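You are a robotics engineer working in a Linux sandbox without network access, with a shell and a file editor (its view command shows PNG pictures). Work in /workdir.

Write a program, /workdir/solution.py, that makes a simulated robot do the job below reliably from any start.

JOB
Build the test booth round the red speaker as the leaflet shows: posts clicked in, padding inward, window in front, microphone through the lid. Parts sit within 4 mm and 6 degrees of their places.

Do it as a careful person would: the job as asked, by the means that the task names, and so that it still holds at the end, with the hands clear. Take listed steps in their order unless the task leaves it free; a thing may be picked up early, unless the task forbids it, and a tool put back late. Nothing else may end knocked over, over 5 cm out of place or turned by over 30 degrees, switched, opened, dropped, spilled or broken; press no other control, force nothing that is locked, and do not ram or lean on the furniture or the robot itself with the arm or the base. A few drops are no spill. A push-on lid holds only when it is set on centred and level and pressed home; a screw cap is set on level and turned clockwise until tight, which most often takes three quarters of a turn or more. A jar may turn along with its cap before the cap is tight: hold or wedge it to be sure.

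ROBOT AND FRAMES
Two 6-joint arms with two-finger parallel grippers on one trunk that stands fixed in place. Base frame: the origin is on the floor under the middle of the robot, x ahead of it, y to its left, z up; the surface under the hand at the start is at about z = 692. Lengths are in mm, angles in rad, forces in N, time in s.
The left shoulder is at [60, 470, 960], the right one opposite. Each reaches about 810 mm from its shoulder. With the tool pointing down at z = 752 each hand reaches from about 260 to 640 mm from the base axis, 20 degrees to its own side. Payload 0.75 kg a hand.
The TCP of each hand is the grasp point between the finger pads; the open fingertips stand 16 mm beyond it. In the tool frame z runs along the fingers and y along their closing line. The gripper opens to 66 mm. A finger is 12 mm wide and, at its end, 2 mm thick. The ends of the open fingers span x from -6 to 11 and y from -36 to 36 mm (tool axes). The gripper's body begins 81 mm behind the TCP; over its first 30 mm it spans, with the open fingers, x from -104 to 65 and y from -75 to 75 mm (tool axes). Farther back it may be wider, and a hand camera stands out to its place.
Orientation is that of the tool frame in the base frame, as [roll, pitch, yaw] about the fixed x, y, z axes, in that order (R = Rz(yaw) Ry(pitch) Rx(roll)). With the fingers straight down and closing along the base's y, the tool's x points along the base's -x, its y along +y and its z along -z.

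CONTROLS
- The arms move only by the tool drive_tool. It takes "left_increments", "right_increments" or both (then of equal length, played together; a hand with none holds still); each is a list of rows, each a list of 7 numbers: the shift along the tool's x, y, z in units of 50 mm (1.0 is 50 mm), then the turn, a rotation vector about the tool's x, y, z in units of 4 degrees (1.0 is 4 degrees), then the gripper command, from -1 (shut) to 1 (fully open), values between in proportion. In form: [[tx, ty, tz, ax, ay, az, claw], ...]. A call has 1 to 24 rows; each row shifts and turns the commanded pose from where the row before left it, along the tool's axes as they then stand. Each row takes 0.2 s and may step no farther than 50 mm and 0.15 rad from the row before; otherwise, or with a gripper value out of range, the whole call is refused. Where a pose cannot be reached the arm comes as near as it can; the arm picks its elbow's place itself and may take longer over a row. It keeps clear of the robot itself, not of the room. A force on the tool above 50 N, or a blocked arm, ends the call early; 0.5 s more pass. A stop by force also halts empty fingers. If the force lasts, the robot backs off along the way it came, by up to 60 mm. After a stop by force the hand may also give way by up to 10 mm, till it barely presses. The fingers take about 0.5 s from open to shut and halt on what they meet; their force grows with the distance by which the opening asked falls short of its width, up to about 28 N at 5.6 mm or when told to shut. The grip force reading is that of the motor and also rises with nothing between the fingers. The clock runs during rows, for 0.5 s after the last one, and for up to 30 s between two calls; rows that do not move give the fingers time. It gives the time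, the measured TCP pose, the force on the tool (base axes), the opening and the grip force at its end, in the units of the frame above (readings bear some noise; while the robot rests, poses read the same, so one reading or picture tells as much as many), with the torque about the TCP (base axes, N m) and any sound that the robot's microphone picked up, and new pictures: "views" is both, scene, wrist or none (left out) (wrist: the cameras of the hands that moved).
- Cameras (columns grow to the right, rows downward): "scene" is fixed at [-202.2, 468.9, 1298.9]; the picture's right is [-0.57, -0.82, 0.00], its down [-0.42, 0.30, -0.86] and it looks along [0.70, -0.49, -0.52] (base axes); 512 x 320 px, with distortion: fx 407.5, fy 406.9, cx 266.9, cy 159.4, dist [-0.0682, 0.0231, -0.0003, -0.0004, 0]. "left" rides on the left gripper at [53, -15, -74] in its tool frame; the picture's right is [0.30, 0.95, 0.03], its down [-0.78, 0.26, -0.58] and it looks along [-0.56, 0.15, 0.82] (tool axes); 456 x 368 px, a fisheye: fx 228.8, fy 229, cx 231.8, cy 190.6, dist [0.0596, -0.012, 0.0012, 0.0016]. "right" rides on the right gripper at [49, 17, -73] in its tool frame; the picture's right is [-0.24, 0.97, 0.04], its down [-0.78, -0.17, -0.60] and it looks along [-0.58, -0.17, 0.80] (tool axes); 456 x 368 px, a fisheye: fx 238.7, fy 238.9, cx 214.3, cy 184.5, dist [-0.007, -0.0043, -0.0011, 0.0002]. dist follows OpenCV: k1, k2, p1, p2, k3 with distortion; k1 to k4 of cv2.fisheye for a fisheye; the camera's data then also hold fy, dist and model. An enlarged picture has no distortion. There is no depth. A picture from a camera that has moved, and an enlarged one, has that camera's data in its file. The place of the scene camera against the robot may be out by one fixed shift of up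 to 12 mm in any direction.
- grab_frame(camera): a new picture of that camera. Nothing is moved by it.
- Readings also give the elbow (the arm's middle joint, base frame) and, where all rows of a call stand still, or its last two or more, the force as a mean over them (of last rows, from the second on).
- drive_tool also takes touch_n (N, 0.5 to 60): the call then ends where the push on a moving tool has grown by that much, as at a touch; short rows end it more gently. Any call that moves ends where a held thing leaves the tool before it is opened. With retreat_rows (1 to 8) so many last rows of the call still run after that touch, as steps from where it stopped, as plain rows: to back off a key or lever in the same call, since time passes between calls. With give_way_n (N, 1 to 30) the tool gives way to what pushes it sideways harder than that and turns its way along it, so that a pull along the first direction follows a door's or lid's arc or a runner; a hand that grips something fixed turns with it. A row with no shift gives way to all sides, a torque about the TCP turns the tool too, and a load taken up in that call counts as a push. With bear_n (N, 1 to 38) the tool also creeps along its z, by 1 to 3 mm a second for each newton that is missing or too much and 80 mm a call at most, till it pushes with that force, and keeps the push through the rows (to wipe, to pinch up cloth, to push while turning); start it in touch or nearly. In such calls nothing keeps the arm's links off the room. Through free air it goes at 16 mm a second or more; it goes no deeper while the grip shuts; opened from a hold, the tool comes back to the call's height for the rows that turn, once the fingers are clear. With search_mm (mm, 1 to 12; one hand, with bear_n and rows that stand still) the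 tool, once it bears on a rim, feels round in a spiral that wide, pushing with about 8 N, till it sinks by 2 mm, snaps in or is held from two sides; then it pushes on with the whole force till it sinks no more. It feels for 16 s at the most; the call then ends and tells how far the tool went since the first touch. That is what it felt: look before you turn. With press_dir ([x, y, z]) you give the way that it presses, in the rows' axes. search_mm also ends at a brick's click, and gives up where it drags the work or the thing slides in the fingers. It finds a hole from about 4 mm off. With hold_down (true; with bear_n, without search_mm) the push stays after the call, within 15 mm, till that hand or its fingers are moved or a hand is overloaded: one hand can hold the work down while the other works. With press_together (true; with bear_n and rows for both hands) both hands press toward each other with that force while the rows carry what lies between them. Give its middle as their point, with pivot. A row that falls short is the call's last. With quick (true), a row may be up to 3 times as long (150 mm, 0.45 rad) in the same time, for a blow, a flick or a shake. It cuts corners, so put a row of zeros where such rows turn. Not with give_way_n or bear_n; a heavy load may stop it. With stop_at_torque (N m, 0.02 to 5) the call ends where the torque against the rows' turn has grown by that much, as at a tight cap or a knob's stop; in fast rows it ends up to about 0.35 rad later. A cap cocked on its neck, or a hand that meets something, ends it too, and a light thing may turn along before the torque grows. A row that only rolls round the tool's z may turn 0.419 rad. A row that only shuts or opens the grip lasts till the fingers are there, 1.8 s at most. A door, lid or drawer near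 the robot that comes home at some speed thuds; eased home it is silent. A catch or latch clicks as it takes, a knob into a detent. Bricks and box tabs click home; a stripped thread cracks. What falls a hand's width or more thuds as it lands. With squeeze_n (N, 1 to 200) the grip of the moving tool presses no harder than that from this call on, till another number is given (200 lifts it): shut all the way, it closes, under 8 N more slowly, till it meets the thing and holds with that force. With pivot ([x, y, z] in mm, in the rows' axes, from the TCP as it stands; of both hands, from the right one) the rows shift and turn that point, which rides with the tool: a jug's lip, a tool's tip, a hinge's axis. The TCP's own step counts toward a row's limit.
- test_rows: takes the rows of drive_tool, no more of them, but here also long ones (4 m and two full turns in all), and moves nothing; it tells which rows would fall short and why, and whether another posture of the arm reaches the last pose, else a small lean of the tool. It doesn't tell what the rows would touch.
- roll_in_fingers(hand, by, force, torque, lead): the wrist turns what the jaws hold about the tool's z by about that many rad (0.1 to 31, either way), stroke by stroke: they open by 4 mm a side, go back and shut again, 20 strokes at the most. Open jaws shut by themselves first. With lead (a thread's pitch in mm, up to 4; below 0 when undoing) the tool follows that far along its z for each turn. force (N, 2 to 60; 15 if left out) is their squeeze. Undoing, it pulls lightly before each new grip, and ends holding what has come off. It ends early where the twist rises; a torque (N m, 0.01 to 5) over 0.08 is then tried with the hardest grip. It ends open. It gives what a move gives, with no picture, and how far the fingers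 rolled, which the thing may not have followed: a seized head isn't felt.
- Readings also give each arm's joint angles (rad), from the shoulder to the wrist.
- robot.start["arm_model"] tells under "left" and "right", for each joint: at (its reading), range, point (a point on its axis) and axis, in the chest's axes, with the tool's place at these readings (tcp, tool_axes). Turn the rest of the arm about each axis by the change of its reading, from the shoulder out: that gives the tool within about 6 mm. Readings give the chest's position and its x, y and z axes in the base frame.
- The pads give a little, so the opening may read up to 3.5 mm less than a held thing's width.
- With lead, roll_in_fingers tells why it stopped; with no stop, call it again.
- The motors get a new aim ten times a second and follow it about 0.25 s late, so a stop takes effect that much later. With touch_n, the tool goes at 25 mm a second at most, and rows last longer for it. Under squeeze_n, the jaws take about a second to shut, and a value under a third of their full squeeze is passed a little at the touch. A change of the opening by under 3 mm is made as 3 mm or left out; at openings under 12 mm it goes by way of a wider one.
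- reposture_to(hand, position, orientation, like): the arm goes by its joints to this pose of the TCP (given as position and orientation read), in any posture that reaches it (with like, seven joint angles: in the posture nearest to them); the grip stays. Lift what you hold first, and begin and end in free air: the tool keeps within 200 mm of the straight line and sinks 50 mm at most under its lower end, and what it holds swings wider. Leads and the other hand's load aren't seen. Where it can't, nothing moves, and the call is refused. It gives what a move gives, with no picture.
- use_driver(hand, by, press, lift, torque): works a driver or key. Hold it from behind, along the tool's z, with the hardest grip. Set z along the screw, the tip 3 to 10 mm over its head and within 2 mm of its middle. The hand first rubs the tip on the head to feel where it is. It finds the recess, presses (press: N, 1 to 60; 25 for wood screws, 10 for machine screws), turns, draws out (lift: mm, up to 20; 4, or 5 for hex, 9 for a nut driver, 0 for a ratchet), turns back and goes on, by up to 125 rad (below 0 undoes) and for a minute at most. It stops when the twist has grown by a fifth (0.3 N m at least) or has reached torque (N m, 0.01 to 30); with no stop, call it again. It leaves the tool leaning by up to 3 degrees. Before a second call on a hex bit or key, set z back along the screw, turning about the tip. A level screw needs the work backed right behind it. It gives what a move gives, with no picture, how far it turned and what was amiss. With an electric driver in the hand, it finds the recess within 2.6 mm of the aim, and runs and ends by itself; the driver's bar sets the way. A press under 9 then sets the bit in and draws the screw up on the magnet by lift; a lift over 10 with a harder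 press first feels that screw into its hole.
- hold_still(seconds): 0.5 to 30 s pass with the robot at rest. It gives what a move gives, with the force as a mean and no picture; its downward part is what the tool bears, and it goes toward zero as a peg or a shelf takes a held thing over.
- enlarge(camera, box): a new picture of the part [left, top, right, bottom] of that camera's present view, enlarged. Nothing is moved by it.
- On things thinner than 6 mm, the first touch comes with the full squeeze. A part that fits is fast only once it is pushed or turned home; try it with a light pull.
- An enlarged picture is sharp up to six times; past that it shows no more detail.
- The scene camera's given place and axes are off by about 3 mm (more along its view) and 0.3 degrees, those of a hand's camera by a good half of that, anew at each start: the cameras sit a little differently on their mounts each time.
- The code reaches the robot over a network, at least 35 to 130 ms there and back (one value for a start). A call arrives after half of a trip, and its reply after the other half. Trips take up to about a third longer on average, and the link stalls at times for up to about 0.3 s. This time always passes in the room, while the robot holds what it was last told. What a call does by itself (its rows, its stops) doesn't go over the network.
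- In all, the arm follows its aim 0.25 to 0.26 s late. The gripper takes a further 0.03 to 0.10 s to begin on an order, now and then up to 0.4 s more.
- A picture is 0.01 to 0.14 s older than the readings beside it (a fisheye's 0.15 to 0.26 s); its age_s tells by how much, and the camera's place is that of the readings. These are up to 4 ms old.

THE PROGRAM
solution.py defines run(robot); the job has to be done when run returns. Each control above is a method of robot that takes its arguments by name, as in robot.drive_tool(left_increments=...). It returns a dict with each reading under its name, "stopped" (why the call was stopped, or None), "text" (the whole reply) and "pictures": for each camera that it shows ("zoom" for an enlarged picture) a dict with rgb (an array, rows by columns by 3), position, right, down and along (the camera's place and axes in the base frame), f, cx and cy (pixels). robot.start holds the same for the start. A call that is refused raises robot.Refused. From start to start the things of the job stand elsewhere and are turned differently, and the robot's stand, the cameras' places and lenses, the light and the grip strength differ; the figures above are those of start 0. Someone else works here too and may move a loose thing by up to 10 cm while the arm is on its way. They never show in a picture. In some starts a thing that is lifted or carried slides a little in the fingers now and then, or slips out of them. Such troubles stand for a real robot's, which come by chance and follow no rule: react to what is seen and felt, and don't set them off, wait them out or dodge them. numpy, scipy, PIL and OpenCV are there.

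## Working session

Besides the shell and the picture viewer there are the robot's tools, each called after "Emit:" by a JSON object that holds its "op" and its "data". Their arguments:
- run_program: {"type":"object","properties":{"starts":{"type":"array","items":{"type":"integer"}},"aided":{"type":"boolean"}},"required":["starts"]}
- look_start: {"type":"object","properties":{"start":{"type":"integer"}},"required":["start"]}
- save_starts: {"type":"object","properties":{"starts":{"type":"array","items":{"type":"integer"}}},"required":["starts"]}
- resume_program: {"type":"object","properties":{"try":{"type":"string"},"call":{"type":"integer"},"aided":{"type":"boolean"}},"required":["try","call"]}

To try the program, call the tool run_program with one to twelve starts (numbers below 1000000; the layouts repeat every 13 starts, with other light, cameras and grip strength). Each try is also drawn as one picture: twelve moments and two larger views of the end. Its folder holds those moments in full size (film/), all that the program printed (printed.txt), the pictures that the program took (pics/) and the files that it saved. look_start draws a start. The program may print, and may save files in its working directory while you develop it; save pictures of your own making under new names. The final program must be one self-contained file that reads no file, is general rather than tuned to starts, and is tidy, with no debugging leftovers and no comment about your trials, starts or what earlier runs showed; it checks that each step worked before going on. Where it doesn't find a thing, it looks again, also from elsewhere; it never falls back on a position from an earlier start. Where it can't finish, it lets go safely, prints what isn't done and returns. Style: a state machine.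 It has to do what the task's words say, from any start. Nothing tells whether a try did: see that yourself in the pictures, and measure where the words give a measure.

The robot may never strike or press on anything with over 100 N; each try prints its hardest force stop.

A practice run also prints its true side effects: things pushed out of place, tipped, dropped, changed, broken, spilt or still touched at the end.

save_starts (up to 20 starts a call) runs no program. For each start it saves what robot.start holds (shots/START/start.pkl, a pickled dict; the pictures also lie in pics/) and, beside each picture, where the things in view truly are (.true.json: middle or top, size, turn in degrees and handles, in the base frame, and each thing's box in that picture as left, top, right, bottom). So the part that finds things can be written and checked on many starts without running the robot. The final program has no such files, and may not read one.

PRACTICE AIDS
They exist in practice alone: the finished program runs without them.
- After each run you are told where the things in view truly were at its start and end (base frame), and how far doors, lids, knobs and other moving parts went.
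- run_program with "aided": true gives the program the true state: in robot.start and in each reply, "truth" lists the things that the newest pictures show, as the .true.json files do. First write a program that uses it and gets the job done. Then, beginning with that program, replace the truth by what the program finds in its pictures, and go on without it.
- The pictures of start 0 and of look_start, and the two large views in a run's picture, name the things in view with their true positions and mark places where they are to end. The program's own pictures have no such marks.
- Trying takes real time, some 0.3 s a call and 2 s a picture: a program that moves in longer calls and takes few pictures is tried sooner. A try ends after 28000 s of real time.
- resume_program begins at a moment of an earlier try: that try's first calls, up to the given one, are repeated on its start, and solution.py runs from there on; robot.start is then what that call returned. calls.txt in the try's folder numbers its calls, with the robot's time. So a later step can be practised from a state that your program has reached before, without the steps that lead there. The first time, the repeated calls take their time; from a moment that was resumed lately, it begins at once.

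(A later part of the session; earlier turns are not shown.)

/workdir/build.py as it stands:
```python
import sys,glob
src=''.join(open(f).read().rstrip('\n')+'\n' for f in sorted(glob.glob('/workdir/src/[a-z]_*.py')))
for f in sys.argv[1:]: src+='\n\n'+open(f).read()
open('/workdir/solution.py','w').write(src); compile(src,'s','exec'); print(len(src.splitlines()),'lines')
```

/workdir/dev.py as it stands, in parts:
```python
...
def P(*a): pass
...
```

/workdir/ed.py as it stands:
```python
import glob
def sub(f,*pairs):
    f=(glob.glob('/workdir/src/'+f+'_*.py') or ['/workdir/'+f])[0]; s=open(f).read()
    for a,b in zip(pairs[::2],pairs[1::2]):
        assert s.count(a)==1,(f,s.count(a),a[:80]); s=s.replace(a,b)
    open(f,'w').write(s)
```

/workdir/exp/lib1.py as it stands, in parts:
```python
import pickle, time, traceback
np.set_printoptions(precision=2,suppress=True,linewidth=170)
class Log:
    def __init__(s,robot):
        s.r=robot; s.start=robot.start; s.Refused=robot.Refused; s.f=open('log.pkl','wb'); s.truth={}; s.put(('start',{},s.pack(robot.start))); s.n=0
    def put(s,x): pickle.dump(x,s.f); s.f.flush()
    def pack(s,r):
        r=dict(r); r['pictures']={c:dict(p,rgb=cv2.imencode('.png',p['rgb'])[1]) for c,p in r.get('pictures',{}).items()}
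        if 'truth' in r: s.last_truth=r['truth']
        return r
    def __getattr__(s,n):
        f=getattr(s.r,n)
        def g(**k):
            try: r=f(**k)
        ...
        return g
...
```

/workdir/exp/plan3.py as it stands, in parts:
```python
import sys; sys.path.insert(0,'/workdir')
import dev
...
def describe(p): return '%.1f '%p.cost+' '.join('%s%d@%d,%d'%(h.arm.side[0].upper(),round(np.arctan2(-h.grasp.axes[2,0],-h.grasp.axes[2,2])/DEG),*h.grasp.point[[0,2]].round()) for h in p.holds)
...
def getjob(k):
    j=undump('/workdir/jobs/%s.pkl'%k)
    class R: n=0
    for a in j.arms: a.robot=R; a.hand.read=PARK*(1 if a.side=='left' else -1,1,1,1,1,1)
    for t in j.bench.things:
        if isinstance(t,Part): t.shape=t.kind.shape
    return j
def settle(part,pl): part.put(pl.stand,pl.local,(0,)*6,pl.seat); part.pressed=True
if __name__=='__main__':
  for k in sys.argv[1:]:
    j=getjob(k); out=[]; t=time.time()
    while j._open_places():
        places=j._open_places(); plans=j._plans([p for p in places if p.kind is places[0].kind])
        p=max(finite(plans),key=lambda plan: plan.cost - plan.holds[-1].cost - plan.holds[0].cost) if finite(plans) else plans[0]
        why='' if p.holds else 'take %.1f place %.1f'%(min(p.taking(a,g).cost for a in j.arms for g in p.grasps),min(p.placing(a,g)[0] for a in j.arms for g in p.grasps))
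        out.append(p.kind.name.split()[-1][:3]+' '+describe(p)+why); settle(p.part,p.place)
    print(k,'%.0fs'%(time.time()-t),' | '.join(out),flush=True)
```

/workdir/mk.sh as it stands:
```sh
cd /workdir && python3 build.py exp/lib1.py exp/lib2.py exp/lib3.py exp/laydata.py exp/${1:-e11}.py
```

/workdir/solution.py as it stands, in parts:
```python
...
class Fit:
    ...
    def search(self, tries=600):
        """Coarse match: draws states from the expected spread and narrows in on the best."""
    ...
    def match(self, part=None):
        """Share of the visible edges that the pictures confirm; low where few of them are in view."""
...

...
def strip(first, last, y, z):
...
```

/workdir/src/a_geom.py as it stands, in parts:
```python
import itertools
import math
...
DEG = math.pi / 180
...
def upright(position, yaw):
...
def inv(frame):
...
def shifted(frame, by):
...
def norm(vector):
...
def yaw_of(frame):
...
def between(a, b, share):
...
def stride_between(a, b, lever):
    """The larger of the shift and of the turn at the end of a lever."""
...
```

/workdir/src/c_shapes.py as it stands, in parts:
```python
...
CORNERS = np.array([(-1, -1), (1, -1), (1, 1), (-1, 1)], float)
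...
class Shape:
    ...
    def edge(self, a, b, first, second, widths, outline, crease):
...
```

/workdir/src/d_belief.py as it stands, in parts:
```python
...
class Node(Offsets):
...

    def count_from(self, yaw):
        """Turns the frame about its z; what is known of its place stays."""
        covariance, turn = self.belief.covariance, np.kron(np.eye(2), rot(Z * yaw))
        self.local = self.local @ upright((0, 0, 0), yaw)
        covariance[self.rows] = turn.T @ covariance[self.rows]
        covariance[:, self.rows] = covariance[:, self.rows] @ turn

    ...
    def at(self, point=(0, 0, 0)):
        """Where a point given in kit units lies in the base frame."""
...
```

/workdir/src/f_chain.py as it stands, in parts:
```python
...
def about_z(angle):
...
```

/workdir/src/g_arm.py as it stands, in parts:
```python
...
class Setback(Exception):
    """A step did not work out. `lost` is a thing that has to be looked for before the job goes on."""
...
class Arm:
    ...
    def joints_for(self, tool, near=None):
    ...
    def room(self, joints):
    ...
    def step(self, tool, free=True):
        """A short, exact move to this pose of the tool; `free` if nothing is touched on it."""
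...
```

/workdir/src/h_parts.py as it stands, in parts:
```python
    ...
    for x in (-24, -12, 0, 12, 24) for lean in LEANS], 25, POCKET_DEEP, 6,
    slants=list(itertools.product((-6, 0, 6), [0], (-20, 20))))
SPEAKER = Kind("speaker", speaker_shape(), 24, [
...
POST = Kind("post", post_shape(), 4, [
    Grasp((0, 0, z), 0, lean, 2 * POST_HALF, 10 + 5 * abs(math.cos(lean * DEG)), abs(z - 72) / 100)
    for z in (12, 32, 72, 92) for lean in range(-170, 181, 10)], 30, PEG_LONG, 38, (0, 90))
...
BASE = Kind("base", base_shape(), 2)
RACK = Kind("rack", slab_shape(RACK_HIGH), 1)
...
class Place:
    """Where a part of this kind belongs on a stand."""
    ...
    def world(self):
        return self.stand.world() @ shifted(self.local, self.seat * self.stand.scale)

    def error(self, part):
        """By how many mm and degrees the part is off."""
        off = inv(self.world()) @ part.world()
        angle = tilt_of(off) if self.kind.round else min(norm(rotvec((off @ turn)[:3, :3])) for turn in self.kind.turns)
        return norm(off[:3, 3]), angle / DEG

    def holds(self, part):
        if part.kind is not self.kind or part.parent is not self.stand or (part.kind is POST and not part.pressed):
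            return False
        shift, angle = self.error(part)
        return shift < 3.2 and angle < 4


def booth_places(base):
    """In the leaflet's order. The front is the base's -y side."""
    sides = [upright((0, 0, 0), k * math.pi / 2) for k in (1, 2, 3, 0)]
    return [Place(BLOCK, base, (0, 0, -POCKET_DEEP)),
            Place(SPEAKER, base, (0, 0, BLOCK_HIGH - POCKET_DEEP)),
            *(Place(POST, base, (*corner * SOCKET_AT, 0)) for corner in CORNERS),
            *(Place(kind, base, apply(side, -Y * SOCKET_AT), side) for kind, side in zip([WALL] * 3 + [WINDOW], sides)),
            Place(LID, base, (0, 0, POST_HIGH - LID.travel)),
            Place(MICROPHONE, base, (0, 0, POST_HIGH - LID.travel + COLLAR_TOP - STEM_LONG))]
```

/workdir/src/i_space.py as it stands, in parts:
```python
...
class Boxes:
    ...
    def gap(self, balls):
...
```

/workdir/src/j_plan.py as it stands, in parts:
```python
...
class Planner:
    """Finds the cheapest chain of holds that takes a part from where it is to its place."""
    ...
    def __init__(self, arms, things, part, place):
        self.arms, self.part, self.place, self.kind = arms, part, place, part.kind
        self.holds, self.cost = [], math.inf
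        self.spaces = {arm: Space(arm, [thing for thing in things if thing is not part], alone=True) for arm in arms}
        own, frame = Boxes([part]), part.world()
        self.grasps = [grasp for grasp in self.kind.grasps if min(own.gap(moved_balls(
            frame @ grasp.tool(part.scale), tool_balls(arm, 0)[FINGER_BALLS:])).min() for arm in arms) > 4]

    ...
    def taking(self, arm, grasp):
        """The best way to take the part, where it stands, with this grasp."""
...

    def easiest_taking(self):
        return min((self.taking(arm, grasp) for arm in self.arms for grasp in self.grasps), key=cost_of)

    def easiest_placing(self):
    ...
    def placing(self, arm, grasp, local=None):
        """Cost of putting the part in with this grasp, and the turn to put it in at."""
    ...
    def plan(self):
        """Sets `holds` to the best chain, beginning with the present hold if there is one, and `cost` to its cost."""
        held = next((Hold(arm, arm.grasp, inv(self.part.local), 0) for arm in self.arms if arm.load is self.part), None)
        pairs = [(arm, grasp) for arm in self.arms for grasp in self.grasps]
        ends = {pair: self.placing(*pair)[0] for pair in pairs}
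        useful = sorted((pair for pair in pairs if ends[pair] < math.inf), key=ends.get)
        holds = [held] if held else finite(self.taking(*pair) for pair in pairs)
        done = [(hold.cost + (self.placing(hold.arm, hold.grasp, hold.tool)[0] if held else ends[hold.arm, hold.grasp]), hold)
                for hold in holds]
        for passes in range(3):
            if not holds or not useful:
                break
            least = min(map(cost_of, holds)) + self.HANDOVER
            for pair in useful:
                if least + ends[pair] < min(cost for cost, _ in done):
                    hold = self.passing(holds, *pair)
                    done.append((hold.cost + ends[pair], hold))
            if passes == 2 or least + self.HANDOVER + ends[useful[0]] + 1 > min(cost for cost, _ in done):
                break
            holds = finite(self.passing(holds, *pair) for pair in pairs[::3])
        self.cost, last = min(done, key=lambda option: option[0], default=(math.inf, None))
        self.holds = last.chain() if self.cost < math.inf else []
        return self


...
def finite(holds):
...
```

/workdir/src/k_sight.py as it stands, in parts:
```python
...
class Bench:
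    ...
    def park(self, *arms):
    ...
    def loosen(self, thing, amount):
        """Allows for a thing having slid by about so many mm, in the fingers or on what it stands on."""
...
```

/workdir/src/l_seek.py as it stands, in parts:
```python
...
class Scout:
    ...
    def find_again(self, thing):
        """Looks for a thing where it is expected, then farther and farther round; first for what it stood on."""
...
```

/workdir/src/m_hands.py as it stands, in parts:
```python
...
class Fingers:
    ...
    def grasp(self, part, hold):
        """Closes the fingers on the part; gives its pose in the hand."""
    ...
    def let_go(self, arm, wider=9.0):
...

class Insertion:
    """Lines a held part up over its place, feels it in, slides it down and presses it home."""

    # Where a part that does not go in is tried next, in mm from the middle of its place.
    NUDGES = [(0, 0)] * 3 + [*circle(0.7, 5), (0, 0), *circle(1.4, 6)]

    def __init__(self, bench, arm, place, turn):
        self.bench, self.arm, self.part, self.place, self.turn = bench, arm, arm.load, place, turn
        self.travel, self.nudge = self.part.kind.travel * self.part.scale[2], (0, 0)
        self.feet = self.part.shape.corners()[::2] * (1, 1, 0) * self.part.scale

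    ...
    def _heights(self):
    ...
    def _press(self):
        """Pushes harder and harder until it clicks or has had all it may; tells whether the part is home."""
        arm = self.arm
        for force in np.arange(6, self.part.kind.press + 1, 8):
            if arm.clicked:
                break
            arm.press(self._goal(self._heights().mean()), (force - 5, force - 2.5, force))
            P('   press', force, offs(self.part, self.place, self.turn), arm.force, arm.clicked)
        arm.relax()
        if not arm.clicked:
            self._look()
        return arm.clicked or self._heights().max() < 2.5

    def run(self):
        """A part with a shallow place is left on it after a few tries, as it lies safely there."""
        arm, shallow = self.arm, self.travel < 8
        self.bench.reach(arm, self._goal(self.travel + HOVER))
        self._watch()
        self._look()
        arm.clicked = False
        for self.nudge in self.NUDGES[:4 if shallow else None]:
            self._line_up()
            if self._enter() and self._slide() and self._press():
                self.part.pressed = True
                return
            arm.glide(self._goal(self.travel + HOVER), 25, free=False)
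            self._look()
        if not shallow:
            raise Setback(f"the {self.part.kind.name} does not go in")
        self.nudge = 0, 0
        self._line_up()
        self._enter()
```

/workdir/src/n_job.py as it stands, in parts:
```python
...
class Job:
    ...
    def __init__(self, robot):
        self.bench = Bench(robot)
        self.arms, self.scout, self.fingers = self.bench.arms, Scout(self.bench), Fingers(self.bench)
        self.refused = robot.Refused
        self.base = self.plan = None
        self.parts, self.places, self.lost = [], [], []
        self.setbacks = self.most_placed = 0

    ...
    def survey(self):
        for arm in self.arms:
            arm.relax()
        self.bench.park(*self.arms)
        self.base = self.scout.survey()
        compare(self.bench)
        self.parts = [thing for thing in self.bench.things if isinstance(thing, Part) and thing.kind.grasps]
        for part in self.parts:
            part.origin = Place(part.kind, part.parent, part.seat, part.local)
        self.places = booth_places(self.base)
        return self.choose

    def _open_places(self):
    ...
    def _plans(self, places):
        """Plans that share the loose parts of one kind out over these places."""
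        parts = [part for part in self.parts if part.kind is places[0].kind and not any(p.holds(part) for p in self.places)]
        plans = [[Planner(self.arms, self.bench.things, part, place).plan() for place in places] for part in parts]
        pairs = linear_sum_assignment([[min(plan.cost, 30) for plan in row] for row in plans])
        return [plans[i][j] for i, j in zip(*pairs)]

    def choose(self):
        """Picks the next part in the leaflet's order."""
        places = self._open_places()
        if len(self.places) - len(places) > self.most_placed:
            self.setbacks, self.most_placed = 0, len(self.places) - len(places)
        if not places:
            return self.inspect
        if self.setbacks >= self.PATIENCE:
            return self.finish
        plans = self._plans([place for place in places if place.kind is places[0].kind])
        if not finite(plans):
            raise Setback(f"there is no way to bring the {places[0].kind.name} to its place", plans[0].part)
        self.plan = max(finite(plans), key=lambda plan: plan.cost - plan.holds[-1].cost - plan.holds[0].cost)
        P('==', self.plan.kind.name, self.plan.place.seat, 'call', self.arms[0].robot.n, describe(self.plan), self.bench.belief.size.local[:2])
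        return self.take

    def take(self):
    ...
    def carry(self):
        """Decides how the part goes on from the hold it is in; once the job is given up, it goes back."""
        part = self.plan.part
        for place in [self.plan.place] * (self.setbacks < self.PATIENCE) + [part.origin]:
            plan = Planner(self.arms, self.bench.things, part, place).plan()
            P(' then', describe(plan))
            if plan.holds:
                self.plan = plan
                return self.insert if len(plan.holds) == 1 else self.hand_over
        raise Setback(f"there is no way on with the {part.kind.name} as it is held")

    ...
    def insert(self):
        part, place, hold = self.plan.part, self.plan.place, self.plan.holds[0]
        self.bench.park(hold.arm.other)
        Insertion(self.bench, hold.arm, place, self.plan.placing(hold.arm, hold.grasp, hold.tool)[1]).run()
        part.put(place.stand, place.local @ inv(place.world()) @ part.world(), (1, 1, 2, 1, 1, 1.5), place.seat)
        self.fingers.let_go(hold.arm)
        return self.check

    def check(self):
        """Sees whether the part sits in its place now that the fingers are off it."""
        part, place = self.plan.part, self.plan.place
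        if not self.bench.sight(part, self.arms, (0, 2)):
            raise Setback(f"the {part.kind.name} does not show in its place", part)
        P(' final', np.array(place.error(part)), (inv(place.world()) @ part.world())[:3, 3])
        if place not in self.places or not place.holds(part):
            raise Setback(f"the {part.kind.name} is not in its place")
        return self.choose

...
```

```bash
cd /workdir && cat > /tmp/e.py <<'E'
import sys; sys.path.insert(0,'/workdir')
from ed import sub
sub('h','slants=list(itertools.product((-6, 0, 6), [0], (-20, 20))))','slants=[(a * tilt, 0, b * skew) for tilt, skew in ((2, 16), (6, 20), (8, 25)) for a, b in CORNERS])',
'''    def holds(self, part):''','''    def is_under(self, part):
        return part.kind is self.kind and self.error(part)[0] < 15

    def holds(self, part):''')
sub('d','''    def count_from(self, yaw):''','''    @contextlib.contextmanager
    def imagined_at(self, frame):
        kept = self.local
        self.local = kept @ inv(self.world()) @ frame
        try:
            yield
        finally:
            self.local = kept

    def count_from(self, yaw):''')
sub('a','import itertools','import contextlib\nimport itertools')
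sub('j','''        self.arms, self.part, self.place, self.kind = arms, part, place, part.kind
        self.holds, self.cost = [], math.inf
''','''        self.arms, self.things, self.part, self.place, self.kind = arms, things, part, place, part.kind
        self.holds, self.cost, self.stopover = [], math.inf, False
''','''    def easiest_taking(self):
        return min((self.taking(arm, grasp) for arm in self.arms for grasp in self.grasps), key=cost_of)
''','''    def takings(self):
        return finite(self.taking(arm, grasp) for arm in self.arms for grasp in self.grasps)

    def easiest_taking(self):
        return min(map(cost_of, self.takings()), default=math.inf)
''','finite(self.taking(*pair) for pair in pairs)','self.takings()','''        return self


def awk''','''        return self

    def anew(self, place=None):
        return Planner(self.arms, self.things, self.part, place or self.place)

    def or_by_way_of(self, places):
        """This plan or, if that is cheaper, one that leaves the part in another place for the other arm."""
        best = self
        for place in places:
            if best.cost > 2 * self.HANDOVER:
                first = self.anew(place).plan()
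                with self.part.imagined_at(place.world()):
                    first.cost += self.HANDOVER + self.anew().plan().cost
                first.stopover = True
                best = min(best, first, key=cost_of)
        return best


class Shift:
    """Plans a small move of a stand, by a part that sits in it, that makes a plan's hard end easier."""

    HARD = 2.4
    MOVES = [(distance, bearing, turn) for turn in (0, -10, 10, -20, 20)
             for distance, bearing in [(0, 0), *itertools.product((22, 39), range(130, 231, 25))]]

    def __init__(self, plan, stand, hardship):
        self.plan, self.stand = plan, stand
        self.handle = self.hold = self.motion = None
        now, frame = hardship(plan), stand.world()
        if now < self.HARD or not isinstance(stand, Part) or stand.kind not in (BASE, RACK):
            return
        others = Boxes([thing for thing in plan.things if isinstance(thing, Part) and stand not in (thing, thing.parent)])
        rim = np.concatenate([np.linspace(edge[:3], edge[3:6], 20) for edge in stand.shape.edges])
        options = []
        for distance, bearing, turn in self.MOVES:
            goal = shifted(stand.origin.world() @ upright((0, 0, 0), turn * DEG), distance * about_z(bearing * DEG) @ X)
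            with stand.imagined_at(goal):
                if others.gap(np.pad(stand.at(rim), ((0, 0), (0, 1)))).min() > 6:
                    options.append((hardship(plan.anew()) + distance / 80 + abs(turn) / 30, goal @ inv(frame)))
        for cost, self.motion in sorted(options, key=lambda option: option[0])[:4]:
            if cost < now - 1 and self._find_handle():
                break

    def _find_handle(self):
        """Picks a firm hold near the stand's middle that the arm can keep all the way."""
        least = math.inf
        for part in self.plan.things:
            if part.parent is self.stand and part.kind.travel > 10:
                for hold in Planner(self.plan.arms, self.plan.things, part, None).takings():
                    tool = part.world() @ hold.tool
                    cost = hold.cost + norm(np.cross(tool[:3, 3] - self.stand.at(), X)) / 50
                    if cost < least and hold.arm.room(hold.arm.joints_for(self.motion @ tool)) > 0.08:
                        least, self.handle, self.hold = cost, part, hold
        return least < math.inf


def awk''')
sub('m','''

class Insertion:''','''
    def drag(self, part, hold, motion):
        """Slides a stand over the table by a part that sits in it, aiming ahead by as much as friction holds it back."""
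        arm, stand = hold.arm, part.parent
        self.grasp(part, hold)
        start, lead = arm.hand.world(), np.zeros(3)
        count = math.ceil(stride_between(start, motion @ start, 150) / 6)
        for share in np.minimum(np.arange(1, count + 3) / count, 1):
            wanted = between(start, motion @ start, share)
            arm.step(shifted(wanted, lead - Z), free=False)
            lead = np.clip(lead + 0.6 * (wanted - arm.hand.world())[:3, 3] * (1, 1, 0), -25, 25)
            P('   drag', (wanted - arm.hand.world())[:3, 3], lead, yaw_of(arm.hand.world() @ inv(start)) / DEG, arm.force)
        frame = arm.hand.world() @ inv(start) @ stand.world()
        stand.local = stand.local @ inv(stand.world()) @ upright((*frame[:2, 3], stand.at()[2]), yaw_of(frame))
        self.bench.loosen(stand, 4)
        self.let_go(arm)


class Insertion:''','''    def __init__(self, bench, arm, place, turn):
        self.bench, self.arm, self.part, self.place, self.turn = bench, arm, arm.load, place, turn
''','''    def __init__(self, bench, arm, place, turn, force):
        self.bench, self.arm, self.part, self.place, self.turn, self.force = bench, arm, arm.load, place, turn, force
''','np.arange(6, self.part.kind.press + 1, 8)','np.arange(6, self.force + 1, 8)','self._heights().max() < 2.5','self._heights().max() < (2.5 if self.force else 4)','self.part.pressed = True','self.part.pressed = self.force > 0')
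sub('n','''        self.base = self.plan = None''','''        self.base = self.plan = self.shifting = None''',
'''        self.parts = [thing for thing in self.bench.things if isinstance(thing, Part) and thing.kind.grasps]
        for part in self.parts:
            part.origin = Place(part.kind, part.parent, part.seat, part.local)
''','''        found = [thing for thing in self.bench.things if isinstance(thing, Part)]
        for part in found:
            part.origin = Place(part.kind, part.parent, part.seat, part.local)
        self.parts = [part for part in found if part.kind.grasps]
''','''        return [plans[i][j] for i, j in zip(*pairs)]
''','''        plans = [plans[i][j] for i, j in zip(*pairs)]
        empty = [place for place in places if place.kind is POST and not any(place.is_under(part) for part in parts)]
        return [plan.or_by_way_of(empty) for plan in plans
                if not any(plan.place.is_under(part) for part in parts if part is not plan.part)]
''','''        if not finite(plans):
            raise Setback(f"there is no way to bring the {places[0].kind.name} to its place", plans[0].part)
        self.plan = max(finite(plans), key=lambda plan: plan.cost - plan.holds[-1].cost - plan.holds[0].cost)
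        P('==', self.plan.kind.name, self.plan.place.seat, 'call', self.arms[0].robot.n, describe(self.plan), self.bench.belief.size.local[:2])
        return self.take
''','''        self.plan = plan = max(finite(plans), default=plans[0],
                               key=lambda plan: plan.cost - plan.holds[-1].cost - plan.holds[0].cost)
        for stand, hardship in ((plan.part.parent, Planner.easiest_taking), (self.base, Planner.easiest_placing)):
            self.shifting = Shift(plan, stand, hardship)
            if self.shifting.hold is not None:
                return self.shift
        if not plan.holds:
            raise Setback(f"there is no way to bring the {plan.kind.name} to its place", plan.part)
        P('==', self.plan.kind.name, self.plan.place.seat, 'call', self.arms[0].robot.n, describe(self.plan), self.bench.belief.size.local[:2])
        return self.take

    def shift(self):
        """Draws the rack or the base a little nearer."""
        shift = self.shifting
        P('== shift', shift.stand.kind.name, shift.handle.kind.name, shift.hold.arm.side, (shift.motion @ shift.stand.world() - shift.stand.world())[:2, 3], yaw_of(shift.motion) / DEG)
        self.setbacks += 1
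        self.bench.park(shift.hold.arm.other)
        self.fingers.drag(shift.handle, shift.hold, shift.motion)
        self.scout.find_again(shift.stand)
        P(' now', (shift.stand.world() - shift.stand.origin.world())[:3, 3], yaw_of(shift.stand.world() @ inv(shift.stand.origin.world())) / DEG)
        return self.choose
''','''self.plan.placing(hold.arm, hold.grasp, hold.tool)[1]).run()''','''turn, force).run()''',
'''        self.bench.park(hold.arm.other)
        Ins''','''        turn = self.plan.placing(hold.arm, hold.grasp, hold.tool)[1]
        force = 0 if self.plan.stopover or place is part.origin else part.kind.press
        self.bench.park(hold.arm.other)
        Ins''','''            plan = Planner(self.arms, self.bench.things, part, place).plan()
            P(' then', describe(plan))
            if plan.holds:
                self.plan = plan
''','''            plan = self.plan.anew(place).plan()
            P(' then', describe(plan))
            if plan.holds:
                plan.stopover, self.plan = self.plan.stopover, plan
''','''        if place not in self.places or not place.holds(part):''','''        if place not in self.places or not (place.is_under(part) if self.plan.stopover else place.holds(part)):''')
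E
python3 /tmp/e.py; cat >> /tmp/x.py <<'E'
E
python3 - <<'E'
s=open('/workdir/exp/plan3.py').read()
s=s[:s.index("if __name__")].replace("t.shape=t.kind.shape","t.shape=t.kind.shape; t.origin=Place(t.kind,t.parent,t.seat,t.local)")+'''if __name__=='__main__':
  for k in sys.argv[1:]:
    j=getjob(k); out=[]; t=time.time()
    while j._open_places():
        try: nx=j.choose()
        except Setback as e: nx=None
        p=j.plan
        if nx==j.shift:
            s=j.shifting; W=s.stand.world(); s.stand.local=s.stand.local@inv(W)@s.motion@W; p.holds=[s.hold]; p.cost=s.hold.cost
            out.append('SHIFT %s %s %.0f by %s %s %s'%(s.stand.kind.name,(s.motion@W-W)[:2,3].round(),yaw_of(s.motion)/DEG,s.handle.kind.name,s.handle.seat[:2].round(),describe(p))); continue
        why='' if p.holds else 'take %.1f place %.1f'%(p.easiest_taking(),p.easiest_placing())
        out.append(p.kind.name.split()[-1][:3]+' '+describe(p)+why+' VIA'*p.stopover); settle(p.part,p.place); p.part.pressed=not p.stopover
    print(k,'%.0fs'%(time.time()-t),' | '.join(out[2:-2]),flush=True)
'''
open('/workdir/exp/plan3.py','w').write(s)
E
python3 exp/plan3.py 2 3 5 6 > /tmp/o1 & python3 exp/plan3.py 7 10 11 12 > /tmp/o2; wait; cat /tmp/o1 /tmp/o2
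```

```text
2 25s pos 1.7 L50@0,92 | pos 0.7 L30@0,72 | pos 2.0 R50@0,92 | pos 0.1 L10@0,72 | SHIFT base [-35. -16.] 0 by post [-66.  66.] 0.3 R10@0,32 | wal 1.8 L50@-14,89 | wal 1.0 L40@0,88 | wal 0.4 L30@0,87 | win 4.8 L60@-42,78 R0@14,72
3 27s pos 4.0 L0@0,72 VIA | pos 0.8 L30@0,92 | pos 0.5 L30@0,72 | pos 1.2 R40@0,92 | pos 0.0 L0@0,72 | wal 1.5 L40@0,88 | wal 0.2 L20@0,86 | wal 0.2 L20@0,86 | SHIFT base [-20.  -9.] -10 by padded wall [ 0. 66.] 0.1 R30@0,87 | win 6.4 L-40@42,76 R30@0,76
5 23s pos 1.6 R60@0,72 | pos 1.1 L40@0,92 | pos 1.0 R40@0,72 | pos 3.7 L70@0,92 | wal 5.6 L-20@-42,86 R40@0,88 | wal 4.7 L70@42,90 R20@-14,86 | SHIFT rack [0. 0.] 10 by window [-100.   50.] 0.1 L0@-28,72 | SHIFT base [-35. -16.] -10 by post [ 66. -66.] 0.7 L30@0,32 | wal 5.0 L60@42,90 R30@-14,87 | win 5.5 L60@-42,78 R30@0,76
6 22s pos 3.9 L40@0,72 VIA | pos 0.2 R20@0,72 | pos 0.4 R30@0,72 | pos 0.0 R0@0,72 | pos 0.9 L40@0,72 | wal 7.3 L40@42,88 R50@14,89 | wal 4.5 L60@42,90 R0@-14,84 | wal 5.4 L80@42,90 R20@-28,86 | win 3.2 R40@14,76
7 23s pos 4.1 L40@0,92 VIA | pos 1.3 R40@0,92 | pos 0.4 R30@0,72 | pos 0.1 R10@0,72 | pos 1.2 L50@0,72 | wal 5.5 L-10@-42,85 R40@14,88 | wal 4.6 L70@42,90 R20@-14,86 | SHIFT base [-35. -16.] -20 by post [ 66. -66.] 0.8 L40@0,32 | wal 6.0 L40@42,88 R50@0,89 | win 5.0 L60@-42,78 R30@0,76
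10 15s pos 1.5 L50@0,92 | pos 1.6 R60@0,72 | pos 1.7 L50@0,92 | pos 0.2 L10@0,72 | wal 4.8 L60@42,90 R30@-14,87 | wal 4.5 L60@42,90 R0@-14,84 | wal 5.2 L70@42,90 R10@0,85 | win 2.5 L40@0,76
11 19s pos 1.1 R50@0,72 | pos 0.1 R10@0,72 | pos 0.4 R20@0,72 | pos 8.3 R60@0,92 L-140@0,12 R10@0,72 | wal 2.4 R50@14,89 | wal 4.8 L60@42,90 R0@-14,84 | wal 4.7 L60@42,90 R0@-14,84 | win 1.5 R40@14,76
12 15s pos 1.1 R50@0,72 | pos 2.9 R70@0,92 | pos 0.4 R30@0,72 | pos 0.1 R10@0,72 | wal 3.0 R50@0,89 | wal 4.4 L60@42,90 R0@-14,84 | wal 5.3 L80@42,90 R20@-14,86 | win 1.6 R40@0,76
```

```bash
cd /workdir && cat > sm.py <<'E'
import sys,glob,re
for d in sorted(glob.glob('/workdir/runs/%03d_start%s'%(int(sys.argv[1]),sys.argv[2] if len(sys.argv)>2 else '*'))):
    out=[]; st=int(d.split('start')[1]); pk=0; ho=-1
    for l in open(d+'/dbg.txt'):
        l=re.sub(r' +',' ',l.strip()).replace('[ ','[')
        if l.startswith('== shift'): out.append(l[3:])
        elif l.startswith('now'): out[-1]+=' '+l[:30]
        elif l.startswith('=='):
            m=re.match(r'== (.*?) \[.*call (\d+) \S+ (.*) \[',l); pk=0
            out.append(m[1].split()[-1][:3]+'#'+m[2]+' '+re.sub(r'@\[(\S+)\. (\S+)\.\]',r'@\2',m[3]))
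        elif re.match(r'peck .*[\])] 4 \[',l): pk+=1
        elif l.startswith('final'): out[-1]+=(' x%d'%pk if pk>1 else '')+' e%.1f/%.0f'%tuple(map(float,re.findall(r'[\d.]+',l)[:2]))
        elif l.startswith('SETBACK'): out.append('!!'+l[8:]+(' x%d'%pk if pk>1 else ''))
        elif l.startswith('REFUSED'): out.append('REF') if out[-1:]!=['REF'] else 0
        elif 'heard' in l and not re.search('heard (snap|click) stopped None',l): out.append('?'+l)
        elif 'Error' in l: out.append('EXC '+l)
    print(st,'L%d:'%(st%13),' | '.join(out))
E
sh mk.sh; python3 -c "import ast;ast.parse(open('solution.py').read())"
```

```text
2484 lines
```

Emit:
{"op": "run_program", "data": {"starts": [53,54,55,57,58,59,63,64]}}

```text
start 53: the program ran to its end; ended at 919 s after 699 calls; force stops 0; side effects: none; picture: runs/022_start53/film.png
truly, at the start (base frame, mm): booth base middle [413.0, -289.0, 722.0], turned -42.0 degrees; sample block middle [222.0, -485.0, 724.0], turned 82.0 degrees; red speaker middle [245.0, -400.0, 740.0], turned -152.0 degrees; clear window middle [376.0, 39.0, 760.0], turned 80.0 degrees; padded wall middle [429.0, 30.0, 760.0], turned -100.0 degrees; padded wall middle [489.0, 19.0, 760.0], turned -100.0 degrees; padded wall middle [549.0, 9.0, 760.0], turned -100.0 degrees; booth lid middle [341.0, -538.0, 734.0], turned 88.0 degrees; measuring microphone middle [221.0, -559.0, 762.0], turned 124.0 degrees; corner post middle [357.0, -74.0, 776.0], turned 80.0 degrees; corner post middle [417.0, -85.0, 776.0], turned 80.0 degrees; corner post middle [476.0, -95.0, 776.0], turned 80.0 degrees; corner post middle [536.0, -105.0, 776.0], turned 80.0 degrees; wall rack middle [459.0, -22.0, 722.0], turned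 -100.0 degrees; lid board middle [304.0, -513.0, 727.0], turned -106.0 degrees; test booth leaflet middle [657.0, -331.0, 832.0], turned -102.0 degrees
truly, at the end (base frame, mm): booth base middle [413.0, -289.0, 722.0], turned -42.0 degrees; sample block middle [413.0, -289.0, 735.0], turned 138.0 degrees; red speaker middle [414.0, -288.0, 764.0], turned 129.0 degrees; clear window middle [371.0, -334.0, 779.0], turned 138.0 degrees; padded wall middle [372.0, -252.0, 779.0], turned 48.0 degrees; padded wall middle [454.0, -325.0, 779.0], turned -132.0 degrees; padded wall middle [449.0, -248.0, 779.0], turned -42.0 degrees; booth lid middle [413.0, -288.0, 837.0], turned 48.0 degrees; measuring microphone middle [414.0, -288.0, 855.0], turned 17.0 degrees; corner post middle [409.0, -203.0, 774.0], turned -42.0 degrees; corner post middle [499.0, -285.0, 774.0], turned -132.0 degrees; corner post middle [417.0, -375.0, 774.0], turned -132.0 degrees; corner post middle [327.0, -294.0, 774.0], turned 138.0 degrees; lid board middle [304.0, -513.0, 727.0], turned -106.0 degrees
survey 104 cpu 13 19 [ 0. -1.] [-0.19  0.22] []
The booth is built.
cpu 45

start 54: the program ran to its end; ended at 636 s after 519 calls; force stops 5, the hardest at 50 N; side effects: the hand isn't clear of booth post1; picture: runs/022_start54/film.png
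truly, at the start (base frame, mm): booth base middle [494.0, -63.0, 717.0], turned 12.0 degrees; sample block middle [438.0, -337.0, 719.0], turned -71.0 degrees; red speaker middle [428.0, -237.0, 735.0], turned 76.0 degrees; clear window middle [376.0, 260.0, 756.0], turned 97.0 degrees; padded wall middle [429.0, 267.0, 756.0], turned -83.0 degrees; padded wall middle [490.0, 274.0, 756.0], turned -83.0 degrees; padded wall middle [550.0, 282.0, 756.0], turned -83.0 degrees; booth lid middle [585.0, -298.0, 729.0], turned 104.0 degrees; measuring microphone middle [442.0, -414.0, 758.0], turned 76.0 degrees; corner post middle [390.0, 146.0, 772.0], turned 97.0 degrees; corner post middle [451.0, 153.0, 772.0], turned -179.0 degrees; corner post middle [511.0, 161.0, 772.0], turned 98.0 degrees; corner post middle [572.0, 168.0, 772.0], turned 97.0 degrees; wall rack middle [473.0, 226.0, 717.0], turned -83.0 degrees
truly, at the end (base frame, mm): booth base middle [461.0, -123.0, 720.0], turned 24.0 degrees; sample block middle [462.0, -123.0, 734.0], turned 24.0 degrees; red speaker middle [642.0, -34.0, 728.0], turned 106.0 degrees; clear window middle [375.0, 260.0, 756.0], turned 97.0 degrees; padded wall middle [429.0, 267.0, 756.0], turned -83.0 degrees; padded wall middle [489.0, 274.0, 756.0], turned -83.0 degrees; padded wall middle [550.0, 282.0, 756.0], turned -83.0 degrees; booth lid middle [590.0, -315.0, 729.0], turned 102.0 degrees; measuring microphone middle [443.0, -468.0, 717.0], turned -1.0 degrees; corner post middle [542.0, -152.0, 775.0], turned 114.0 degrees; corner post middle [380.0, -91.0, 772.0], turned -156.0 degrees; corner post middle [430.0, -202.0, 776.0], turned 114.0 degrees; corner post middle [492.0, -41.0, 771.0], turned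 114.0 degrees; lid board middle [535.0, -317.0, 722.0], turned -81.0 degrees; wall rack middle [472.0, 226.0, 717.0], turned -83.0 degrees; test booth leaflet middle [766.0, -1.0, 828.0], turned -84.0 degrees
survey 107 cpu 13 19 [2. 2.] [-0.28  0.51] []
Setback: the post is not in its place
Setback: the post slipped
Setback: the base is not where it was
Setback: the right arm was stopped: stopped (right hand): the arm was blocked; the commanded pose is now the measured one
Setback: the right arm was stopped: stopped (right hand): the arm was blocked; the commanded pose is now the measured one
Setback: the right arm was stopped: stopped in row 4 (right hand): the force on the tool passed its limit at 50 N (the readings are from after the stop); the commanded pose is now the measured one
Setback: the right arm was stopped: stopped in row 4 (right hand): the force on the tool passed its limit at 50 N (the readings are from after the stop); the commanded pose is now the measured one
Setback: the right arm was stopped: stopped in row 6 (right hand): the force on the tool passed its limit at 50 N (the readings are from after the stop); the commanded pose is now the measured one
Setback: the right arm was stopped: stopped in row 3 (right hand): the force on the tool passed its limit at 50 N (the readings are from after the stop); the commanded pose is now the measured one
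Setback: the right arm was stopped: stopped in row 4 (right hand): the force on the tool passed its limit at 50 N (the readings are from after the stop); the commanded pose is now the measured one
The right hand may not be clear: the right arm has no free way
Not done: post, padded wall, padded wall, padded wall, window, lid, microphone.
cpu 38

start 55: the program ran to its end; ended at 894 s after 751 calls; force stops 3, the hardest at 50 N; side effects: booth post2 is still touched; picture: runs/022_start55/film.png
truly, at the start (base frame, mm): booth base middle [515.0, 8.0, 706.0], turned 81.0 degrees; sample block middle [380.0, -240.0, 709.0], turned 95.0 degrees; red speaker middle [389.0, -154.0, 724.0], turned 27.0 degrees; clear window middle [363.0, 267.0, 744.0], turned 106.0 degrees; padded wall middle [413.0, 282.0, 744.0], turned -74.0 degrees; padded wall middle [469.0, 298.0, 744.0], turned -74.0 degrees; padded wall middle [526.0, 315.0, 744.0], turned -74.0 degrees; booth lid middle [500.0, -266.0, 718.0], turned 78.0 degrees; measuring microphone middle [350.0, -341.0, 746.0], turned 133.0 degrees; corner post middle [394.0, 160.0, 759.0], turned 106.0 degrees; corner post middle [451.0, 177.0, 759.0], turned -80.0 degrees; corner post middle [507.0, 193.0, 759.0], turned -79.0 degrees; corner post middle [563.0, 210.0, 759.0], turned -167.0 degrees; wall rack middle [461.0, 249.0, 707.0], turned -74.0 degrees; lid board middle [456.0, -252.0, 711.0], turned -96.0 degrees
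truly, at the end (base frame, mm): booth base middle [447.0, 97.0, 720.0], turned 137.0 degrees; sample block middle [449.0, 95.0, 733.0], turned -43.0 degrees; red speaker middle [613.0, 94.0, 717.0], turned -172.0 degrees; clear window middle [361.0, 322.0, 744.0], turned 106.0 degrees; padded wall middle [412.0, 337.0, 744.0], turned -74.0 degrees; padded wall middle [468.0, 353.0, 744.0], turned -74.0 degrees; padded wall middle [525.0, 366.0, 744.0], turned -74.0 degrees; booth lid middle [500.0, -266.0, 718.0], turned 77.0 degrees; measuring microphone middle [350.0, -341.0, 746.0], turned 133.0 degrees; corner post middle [456.0, 9.0, 760.0], turned 137.0 degrees; corner post middle [371.0, 88.0, 780.0], turned 137.0 degrees; corner post middle [451.0, 174.0, 780.0], turned 47.0 degrees; corner post middle [536.0, 95.0, 760.0], turned -133.0 degrees; wall rack middle [460.0, 302.0, 707.0], turned -74.0 degrees; test booth leaflet middle [732.0, -53.0, 815.0], turned -88.0 degrees
survey 112 cpu 14 19 [3. 0.] [-0.13 -0.22] []
Setback: the speaker is not in its place
Setback: the post is not in its place
Setback: the base is not where it was
Setback: the left arm was stopped: stopped (left hand): the arm was blocked; the commanded pose is now the measured one
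Setback: the left arm was stopped: stopped in row 4 (left hand): the force on the tool passed its limit at 50 N (the readings are from after the stop); the commanded pose is now the measured one
Setback: the left arm was stopped: stopped in row 4 (left hand): the force on the tool passed its limit at 50 N (the readings are from after the stop); the commanded pose is now the measured one
Setback: the left arm was stopped: stopped in row 4 (left hand): the force on the tool passed its limit at 50 N (the readings are from after the stop); the commanded pose is now the measured one
Setback: the base is nowhere to be seen
Setback: the base is nowhere to be seen
Setback: the base is nowhere to be seen
Setback: the left arm was stopped: stopped in row 9 (left hand): the held thing left the tool; the commanded pose is now the measured one
The left hand may not be clear: the left arm does not reach
Not done: post, padded wall, padded wall, padded wall, window, lid, microphone.
cpu 81

start 57: the program ran to its end; ended at 1225 s after 1023 calls; force stops 0; side effects: none; picture: runs/022_start57/film.png
truly, at the start (base frame, mm): booth base middle [523.0, -84.0, 789.0], turned -177.0 degrees; sample block middle [393.0, -340.0, 792.0], turned -100.0 degrees; red speaker middle [404.0, -264.0, 809.0], turned -39.0 degrees; clear window middle [457.0, 235.0, 832.0], turned 81.0 degrees; padded wall middle [510.0, 226.0, 831.0], turned -99.0 degrees; padded wall middle [570.0, 216.0, 831.0], turned -99.0 degrees; padded wall middle [630.0, 206.0, 831.0], turned -99.0 degrees; booth lid middle [509.0, -366.0, 802.0], turned 88.0 degrees; measuring microphone middle [346.0, -428.0, 833.0], turned -127.0 degrees; corner post middle [438.0, 121.0, 849.0],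 turned 81.0 degrees; corner post middle [498.0, 111.0, 849.0], turned 81.0 degrees; corner post middle [558.0, 101.0, 849.0], turned 81.0 degrees; corner post middle [618.0, 91.0, 849.0], turned 173.0 degrees; wall rack middle [540.0, 174.0, 790.0], turned -99.0 degrees; lid board middle [464.0, -353.0, 795.0], turned -98.0 degrees
truly, at the end (base frame, mm): booth base middle [512.0, -84.0, 789.0], turned -178.0 degrees; clear window middle [510.0, -23.0, 852.0], turned 2.0 degrees; padded wall middle [457.0, -86.0, 852.0], turned 92.0 degrees; padded wall middle [515.0, -139.0, 852.0], turned -178.0 degrees; padded wall middle [567.0, -81.0, 852.0], turned -87.0 degrees; booth lid middle [513.0, -83.0, 917.0], turned 2.0 degrees; measuring microphone middle [514.0, -83.0, 937.0], turned -18.0 degrees; corner post middle [575.0, -143.0, 847.0], turned 92.0 degrees; corner post middle [454.0, -148.0, 847.0], turned 92.0 degrees; corner post middle [449.0, -26.0, 847.0], turned 2.0 degrees; corner post middle [570.0, -21.0, 847.0], turned 92.0 degrees; lid board middle [464.0, -353.0, 795.0], turned -98.0 degrees
survey 104 cpu 15 19 [ 1. -3.] [-0.13 -0.26] []
Setback: the right arm does not reach
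The booth is built.
cpu 70

start 58: the program ran to its end; ended at 1021 s after 762 calls; force stops 0; side effects: none; picture: runs/022_start58/film.png
truly, at the start (base frame, mm): booth base middle [467.0, -157.0, 820.0], turned 18.0 degrees; sample block middle [431.0, -391.0, 823.0], turned 100.0 degrees; red speaker middle [437.0, -310.0, 841.0], turned -27.0 degrees; clear window middle [365.0, 113.0, 865.0], turned 110.0 degrees; padded wall middle [414.0, 131.0, 864.0], turned -70.0 degrees; padded wall middle [470.0, 151.0, 864.0], turned -70.0 degrees; padded wall middle [526.0, 171.0, 864.0], turned -70.0 degrees; booth lid middle [565.0, -381.0, 834.0], turned -173.0 degrees; measuring microphone middle [430.0, -458.0, 867.0], turned -68.0 degrees; corner post middle [403.0, 8.0, 882.0], turned 20.0 degrees; corner post middle [458.0, 28.0, 882.0], turned 110.0 degrees; corner post middle [514.0, 48.0, 882.0], turned 110.0 degrees; corner post middle [570.0, 68.0, 882.0], turned 110.0 degrees; wall rack middle [464.0, 101.0, 821.0], turned -70.0 degrees; lid board middle [515.0, -380.0, 826.0], turned -80.0 degrees
truly, at the end (base frame, mm): booth base middle [468.0, -157.0, 820.0], turned 18.0 degrees; sample block middle [468.0, -157.0, 836.0], turned -162.0 degrees; red speaker middle [467.0, -157.0, 870.0], turned 154.0 degrees; clear window middle [480.0, -203.0, 959.0], turned 19.0 degrees; padded wall middle [416.0, -173.0, 886.0], turned 108.0 degrees; padded wall middle [519.0, -140.0, 886.0], turned -72.0 degrees; padded wall middle [450.0, -106.0, 886.0], turned 18.0 degrees; booth lid middle [565.0, -381.0, 834.0], turned -173.0 degrees; measuring microphone middle [430.0, -458.0, 867.0], turned -68.0 degrees; corner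 post middle [506.0, -82.0, 881.0], turned 18.0 degrees; corner post middle [543.0, -195.0, 881.0], turned 108.0 degrees; corner post middle [430.0, -232.0, 881.0], turned 18.0 degrees; corner post middle [393.0, -120.0, 881.0], turned 108.0 degrees; lid board middle [515.0, -380.0, 826.0], turned -80.0 degrees
survey 103 cpu 13 19 [ 3. -0.] [-0.02  0.08] []
Setback: the window does not show in the hand
Setback: the window does not show in the hand
Setback: the window does not show in the hand
Setback: the window does not show in the hand
Setback: the window does not show in the hand
Setback: the window does not show in the hand
Setback: the window does not show in the hand
Setback: the window does not show in the hand
Setback: the window does not show in the hand
Setback: the window does not show in the hand
Not done: window, lid, microphone.
cpu 59

start 59: the program ran to its end; ended at 1302 s after 1152 calls; force stops 0; side effects: none; picture: runs/022_start59/film.png
truly, at the start (base frame, mm): booth base middle [561.0, -121.0, 801.0], turned -162.0 degrees; sample block middle [448.0, -473.0, 804.0], turned -114.0 degrees; red speaker middle [473.0, -394.0, 821.0], turned -87.0 degrees; clear window middle [373.0, 150.0, 844.0], turned 104.0 degrees; padded wall middle [430.0, 164.0, 844.0], turned -76.0 degrees; padded wall middle [495.0, 180.0, 844.0], turned -76.0 degrees; padded wall middle [559.0, 196.0, 844.0], turned -76.0 degrees; booth lid middle [597.0, -509.0, 814.0], turned -102.0 degrees; measuring microphone middle [441.0, -545.0, 846.0], turned -54.0 degrees; corner post middle [403.0, 28.0, 862.0], turned -75.0 degrees; corner post middle [468.0, 44.0, 862.0], turned -170.0 degrees; corner post middle [532.0, 60.0, 862.0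], turned -169.0 degrees; corner post middle [596.0, 76.0, 862.0], turned 104.0 degrees; wall rack middle [483.0, 125.0, 802.0], turned -76.0 degrees
truly, at the end (base frame, mm): booth base middle [545.0, -113.0, 801.0], turned -167.0 degrees; sample block middle [546.0, -112.0, 816.0], turned 13.0 degrees; red speaker middle [547.0, -112.0, 849.0], turned -147.0 degrees; clear window middle [373.0, 150.0, 844.0], turned 104.0 degrees; padded wall middle [430.0, 163.0, 844.0], turned -76.0 degrees; padded wall middle [559.0, -171.0, 866.0], turned -167.0 degrees; padded wall middle [487.0, -127.0, 866.0], turned 103.0 degrees; booth lid middle [597.0, -509.0, 814.0], turned -102.0 degrees; measuring microphone middle [441.0, -545.0, 846.0], turned -54.0 degrees; corner post middle [625.0, -163.0, 860.0], turned -78.0 degrees; corner post middle [596.0, -33.0, 860.0], turned -167.0 degrees; corner post middle [495.0, -192.0, 860.0], turned -168.0 degrees; corner post middle [466.0, -62.0, 860.0], turned 103.0 degrees; lid board middle [541.0, -495.0, 807.0], turned -100.0 degrees
survey 105 cpu 13 19 [-1.  1.] [-0.3  -0.02] []
Setback: the fingers missed the padded wall
Setback: the padded wall does not go in
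Setback: the padded wall does not go in
Setback: the padded wall is not in its place
Not done: padded wall, window, lid, microphone.
cpu 80

start 63: the program ran to its end; ended at 933 s after 741 calls; force stops 0; side effects: none; picture: runs/022_start63/film.png
truly, at the start (base frame, mm): booth base middle [482.0, -227.0, 783.0], turned -84.0 degrees; sample block middle [393.0, -487.0, 785.0], turned 100.0 degrees; red speaker middle [389.0, -402.0, 802.0], turned -38.0 degrees; clear window middle [424.0, 91.0, 824.0], turned 90.0 degrees; padded wall middle [477.0, 91.0, 824.0], turned -90.0 degrees; padded wall middle [537.0, 91.0, 824.0], turned -90.0 degrees; padded wall middle [597.0, 90.0, 824.0], turned -90.0 degrees; booth lid middle [515.0, -480.0, 795.0], turned 85.0 degrees; measuring microphone middle [365.0, -594.0, 826.0], turned 105.0 degrees; corner post middle [423.0, -23.0, 841.0], turned 96.0 degrees; corner post middle [483.0, -23.0, 841.0], turned -97.0 degrees; corner post middle [543.0, -23.0, 841.0], turned 90.0 degrees; corner post middle [603.0, -23.0, 841.0], turned 90.0 degrees; wall rack middle [515.0, 45.0, 784.0], turned -90.0 degrees; lid board middle [472.0, -504.0, 788.0], turned -90.0 degrees
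truly, at the end (base frame, mm): booth base middle [482.0, -227.0, 783.0], turned -84.0 degrees; sample block middle [482.0, -227.0, 797.0], turned -84.0 degrees; red speaker middle [481.0, -228.0, 829.0], turned 6.0 degrees; clear window middle [422.0, -233.0, 844.0], turned 96.0 degrees; padded wall middle [536.0, -221.0, 844.0], turned -84.0 degrees; padded wall middle [477.0, -173.0, 844.0], turned 6.0 degrees; padded wall middle [487.0, -282.0, 844.0], turned -174.0 degrees; booth lid middle [482.0, -228.0, 907.0], turned 95.0 degrees; measuring microphone middle [482.0, -227.0, 926.0], turned 13.0 degrees; corner post middle [548.0, -281.0, 839.0], turned 96.0 degrees; corner post middle [417.0, -174.0, 839.0], turned -174.0 degrees; corner post middle [428.0, -293.0, 839.0], turned 96.0 degrees; corner post middle [536.0, -162.0, 839.0], turned 96.0 degrees; lid board middle [472.0, -504.0, 788.0], turned -90.0 degrees
survey 107 cpu 13 19 [10.  2.] [-0.04  0.24] []
Setback: the fingers missed the padded wall
The booth is built.
cpu 49

start 64: the program ran to its end; ended at 2106 s after 2291 calls; force stops 0; side effects: none; picture: runs/022_start64/film.png
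truly, at the start (base frame, mm): booth base middle [523.0, -202.0, 785.0], turned 88.0 degrees; sample block middle [373.0, -534.0, 788.0], turned -83.0 degrees; red speaker middle [348.0, -442.0, 804.0], turned 166.0 degrees; clear window middle [399.0, 140.0, 826.0], turned 88.0 degrees; padded wall middle [457.0, 138.0, 826.0], turned -92.0 degrees; padded wall middle [523.0, 137.0, 826.0], turned -92.0 degrees; padded wall middle [589.0, 135.0, 826.0], turned -92.0 degrees; booth lid middle [516.0, -529.0, 798.0], turned 177.0 degrees; measuring microphone middle [359.0, -624.0, 828.0], turned 103.0 degrees; corner post middle [395.0, 15.0, 843.0], turned 88.0 degrees; corner post middle [461.0, 13.0, 843.0], turned 88.0 degrees; corner post middle [527.0, 11.0, 843.0], turned -177.0 degrees; corner post middle [593.0, 10.0, 843.0], turned 84.0 degrees; wall rack middle [497.0, 87.0, 786.0], turned -92.0 degrees
truly, at the end (base frame, mm): booth base middle [524.0, -202.0, 785.0], turned 88.0 degrees; clear window middle [590.0, -203.0, 846.0], turned 88.0 degrees; padded wall middle [521.0, -262.0, 846.0], turned 178.0 degrees; padded wall middle [526.0, -142.0, 846.0], turned -2.0 degrees; padded wall middle [464.0, -199.0, 846.0], turned 88.0 degrees; booth lid middle [525.0, -203.0, 909.0], turned 178.0 degrees; measuring microphone middle [356.0, -621.0, 828.0], turned 101.0 degrees; corner post middle [455.0, -265.0, 841.0], turned 88.0 degrees; corner post middle [587.0, -270.0, 841.0], turned -2.0 degrees; corner post middle [592.0, -138.0, 841.0], turned 88.0 degrees; corner post middle [460.0, -133.0, 841.0], turned -2.0 degrees; lid board middle [455.0, -536.0, 790.0], turned -92.0 degrees
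survey 117 cpu 13 18 [1. 4.] [ 0.12 -0.97] ['post 1 -4']
Setback: the window does not show in the hand
Setback: the microphone does not show in its place
Setback: the microphone is not in its place
Setback: the microphone does not go in
Setback: the microphone is not in its place
Setback: the microphone does not go in
Setback: the microphone does not go in
Setback: the microphone does not go in
Setback: the microphone is not in its place
Not done: microphone.
cpu 94
```

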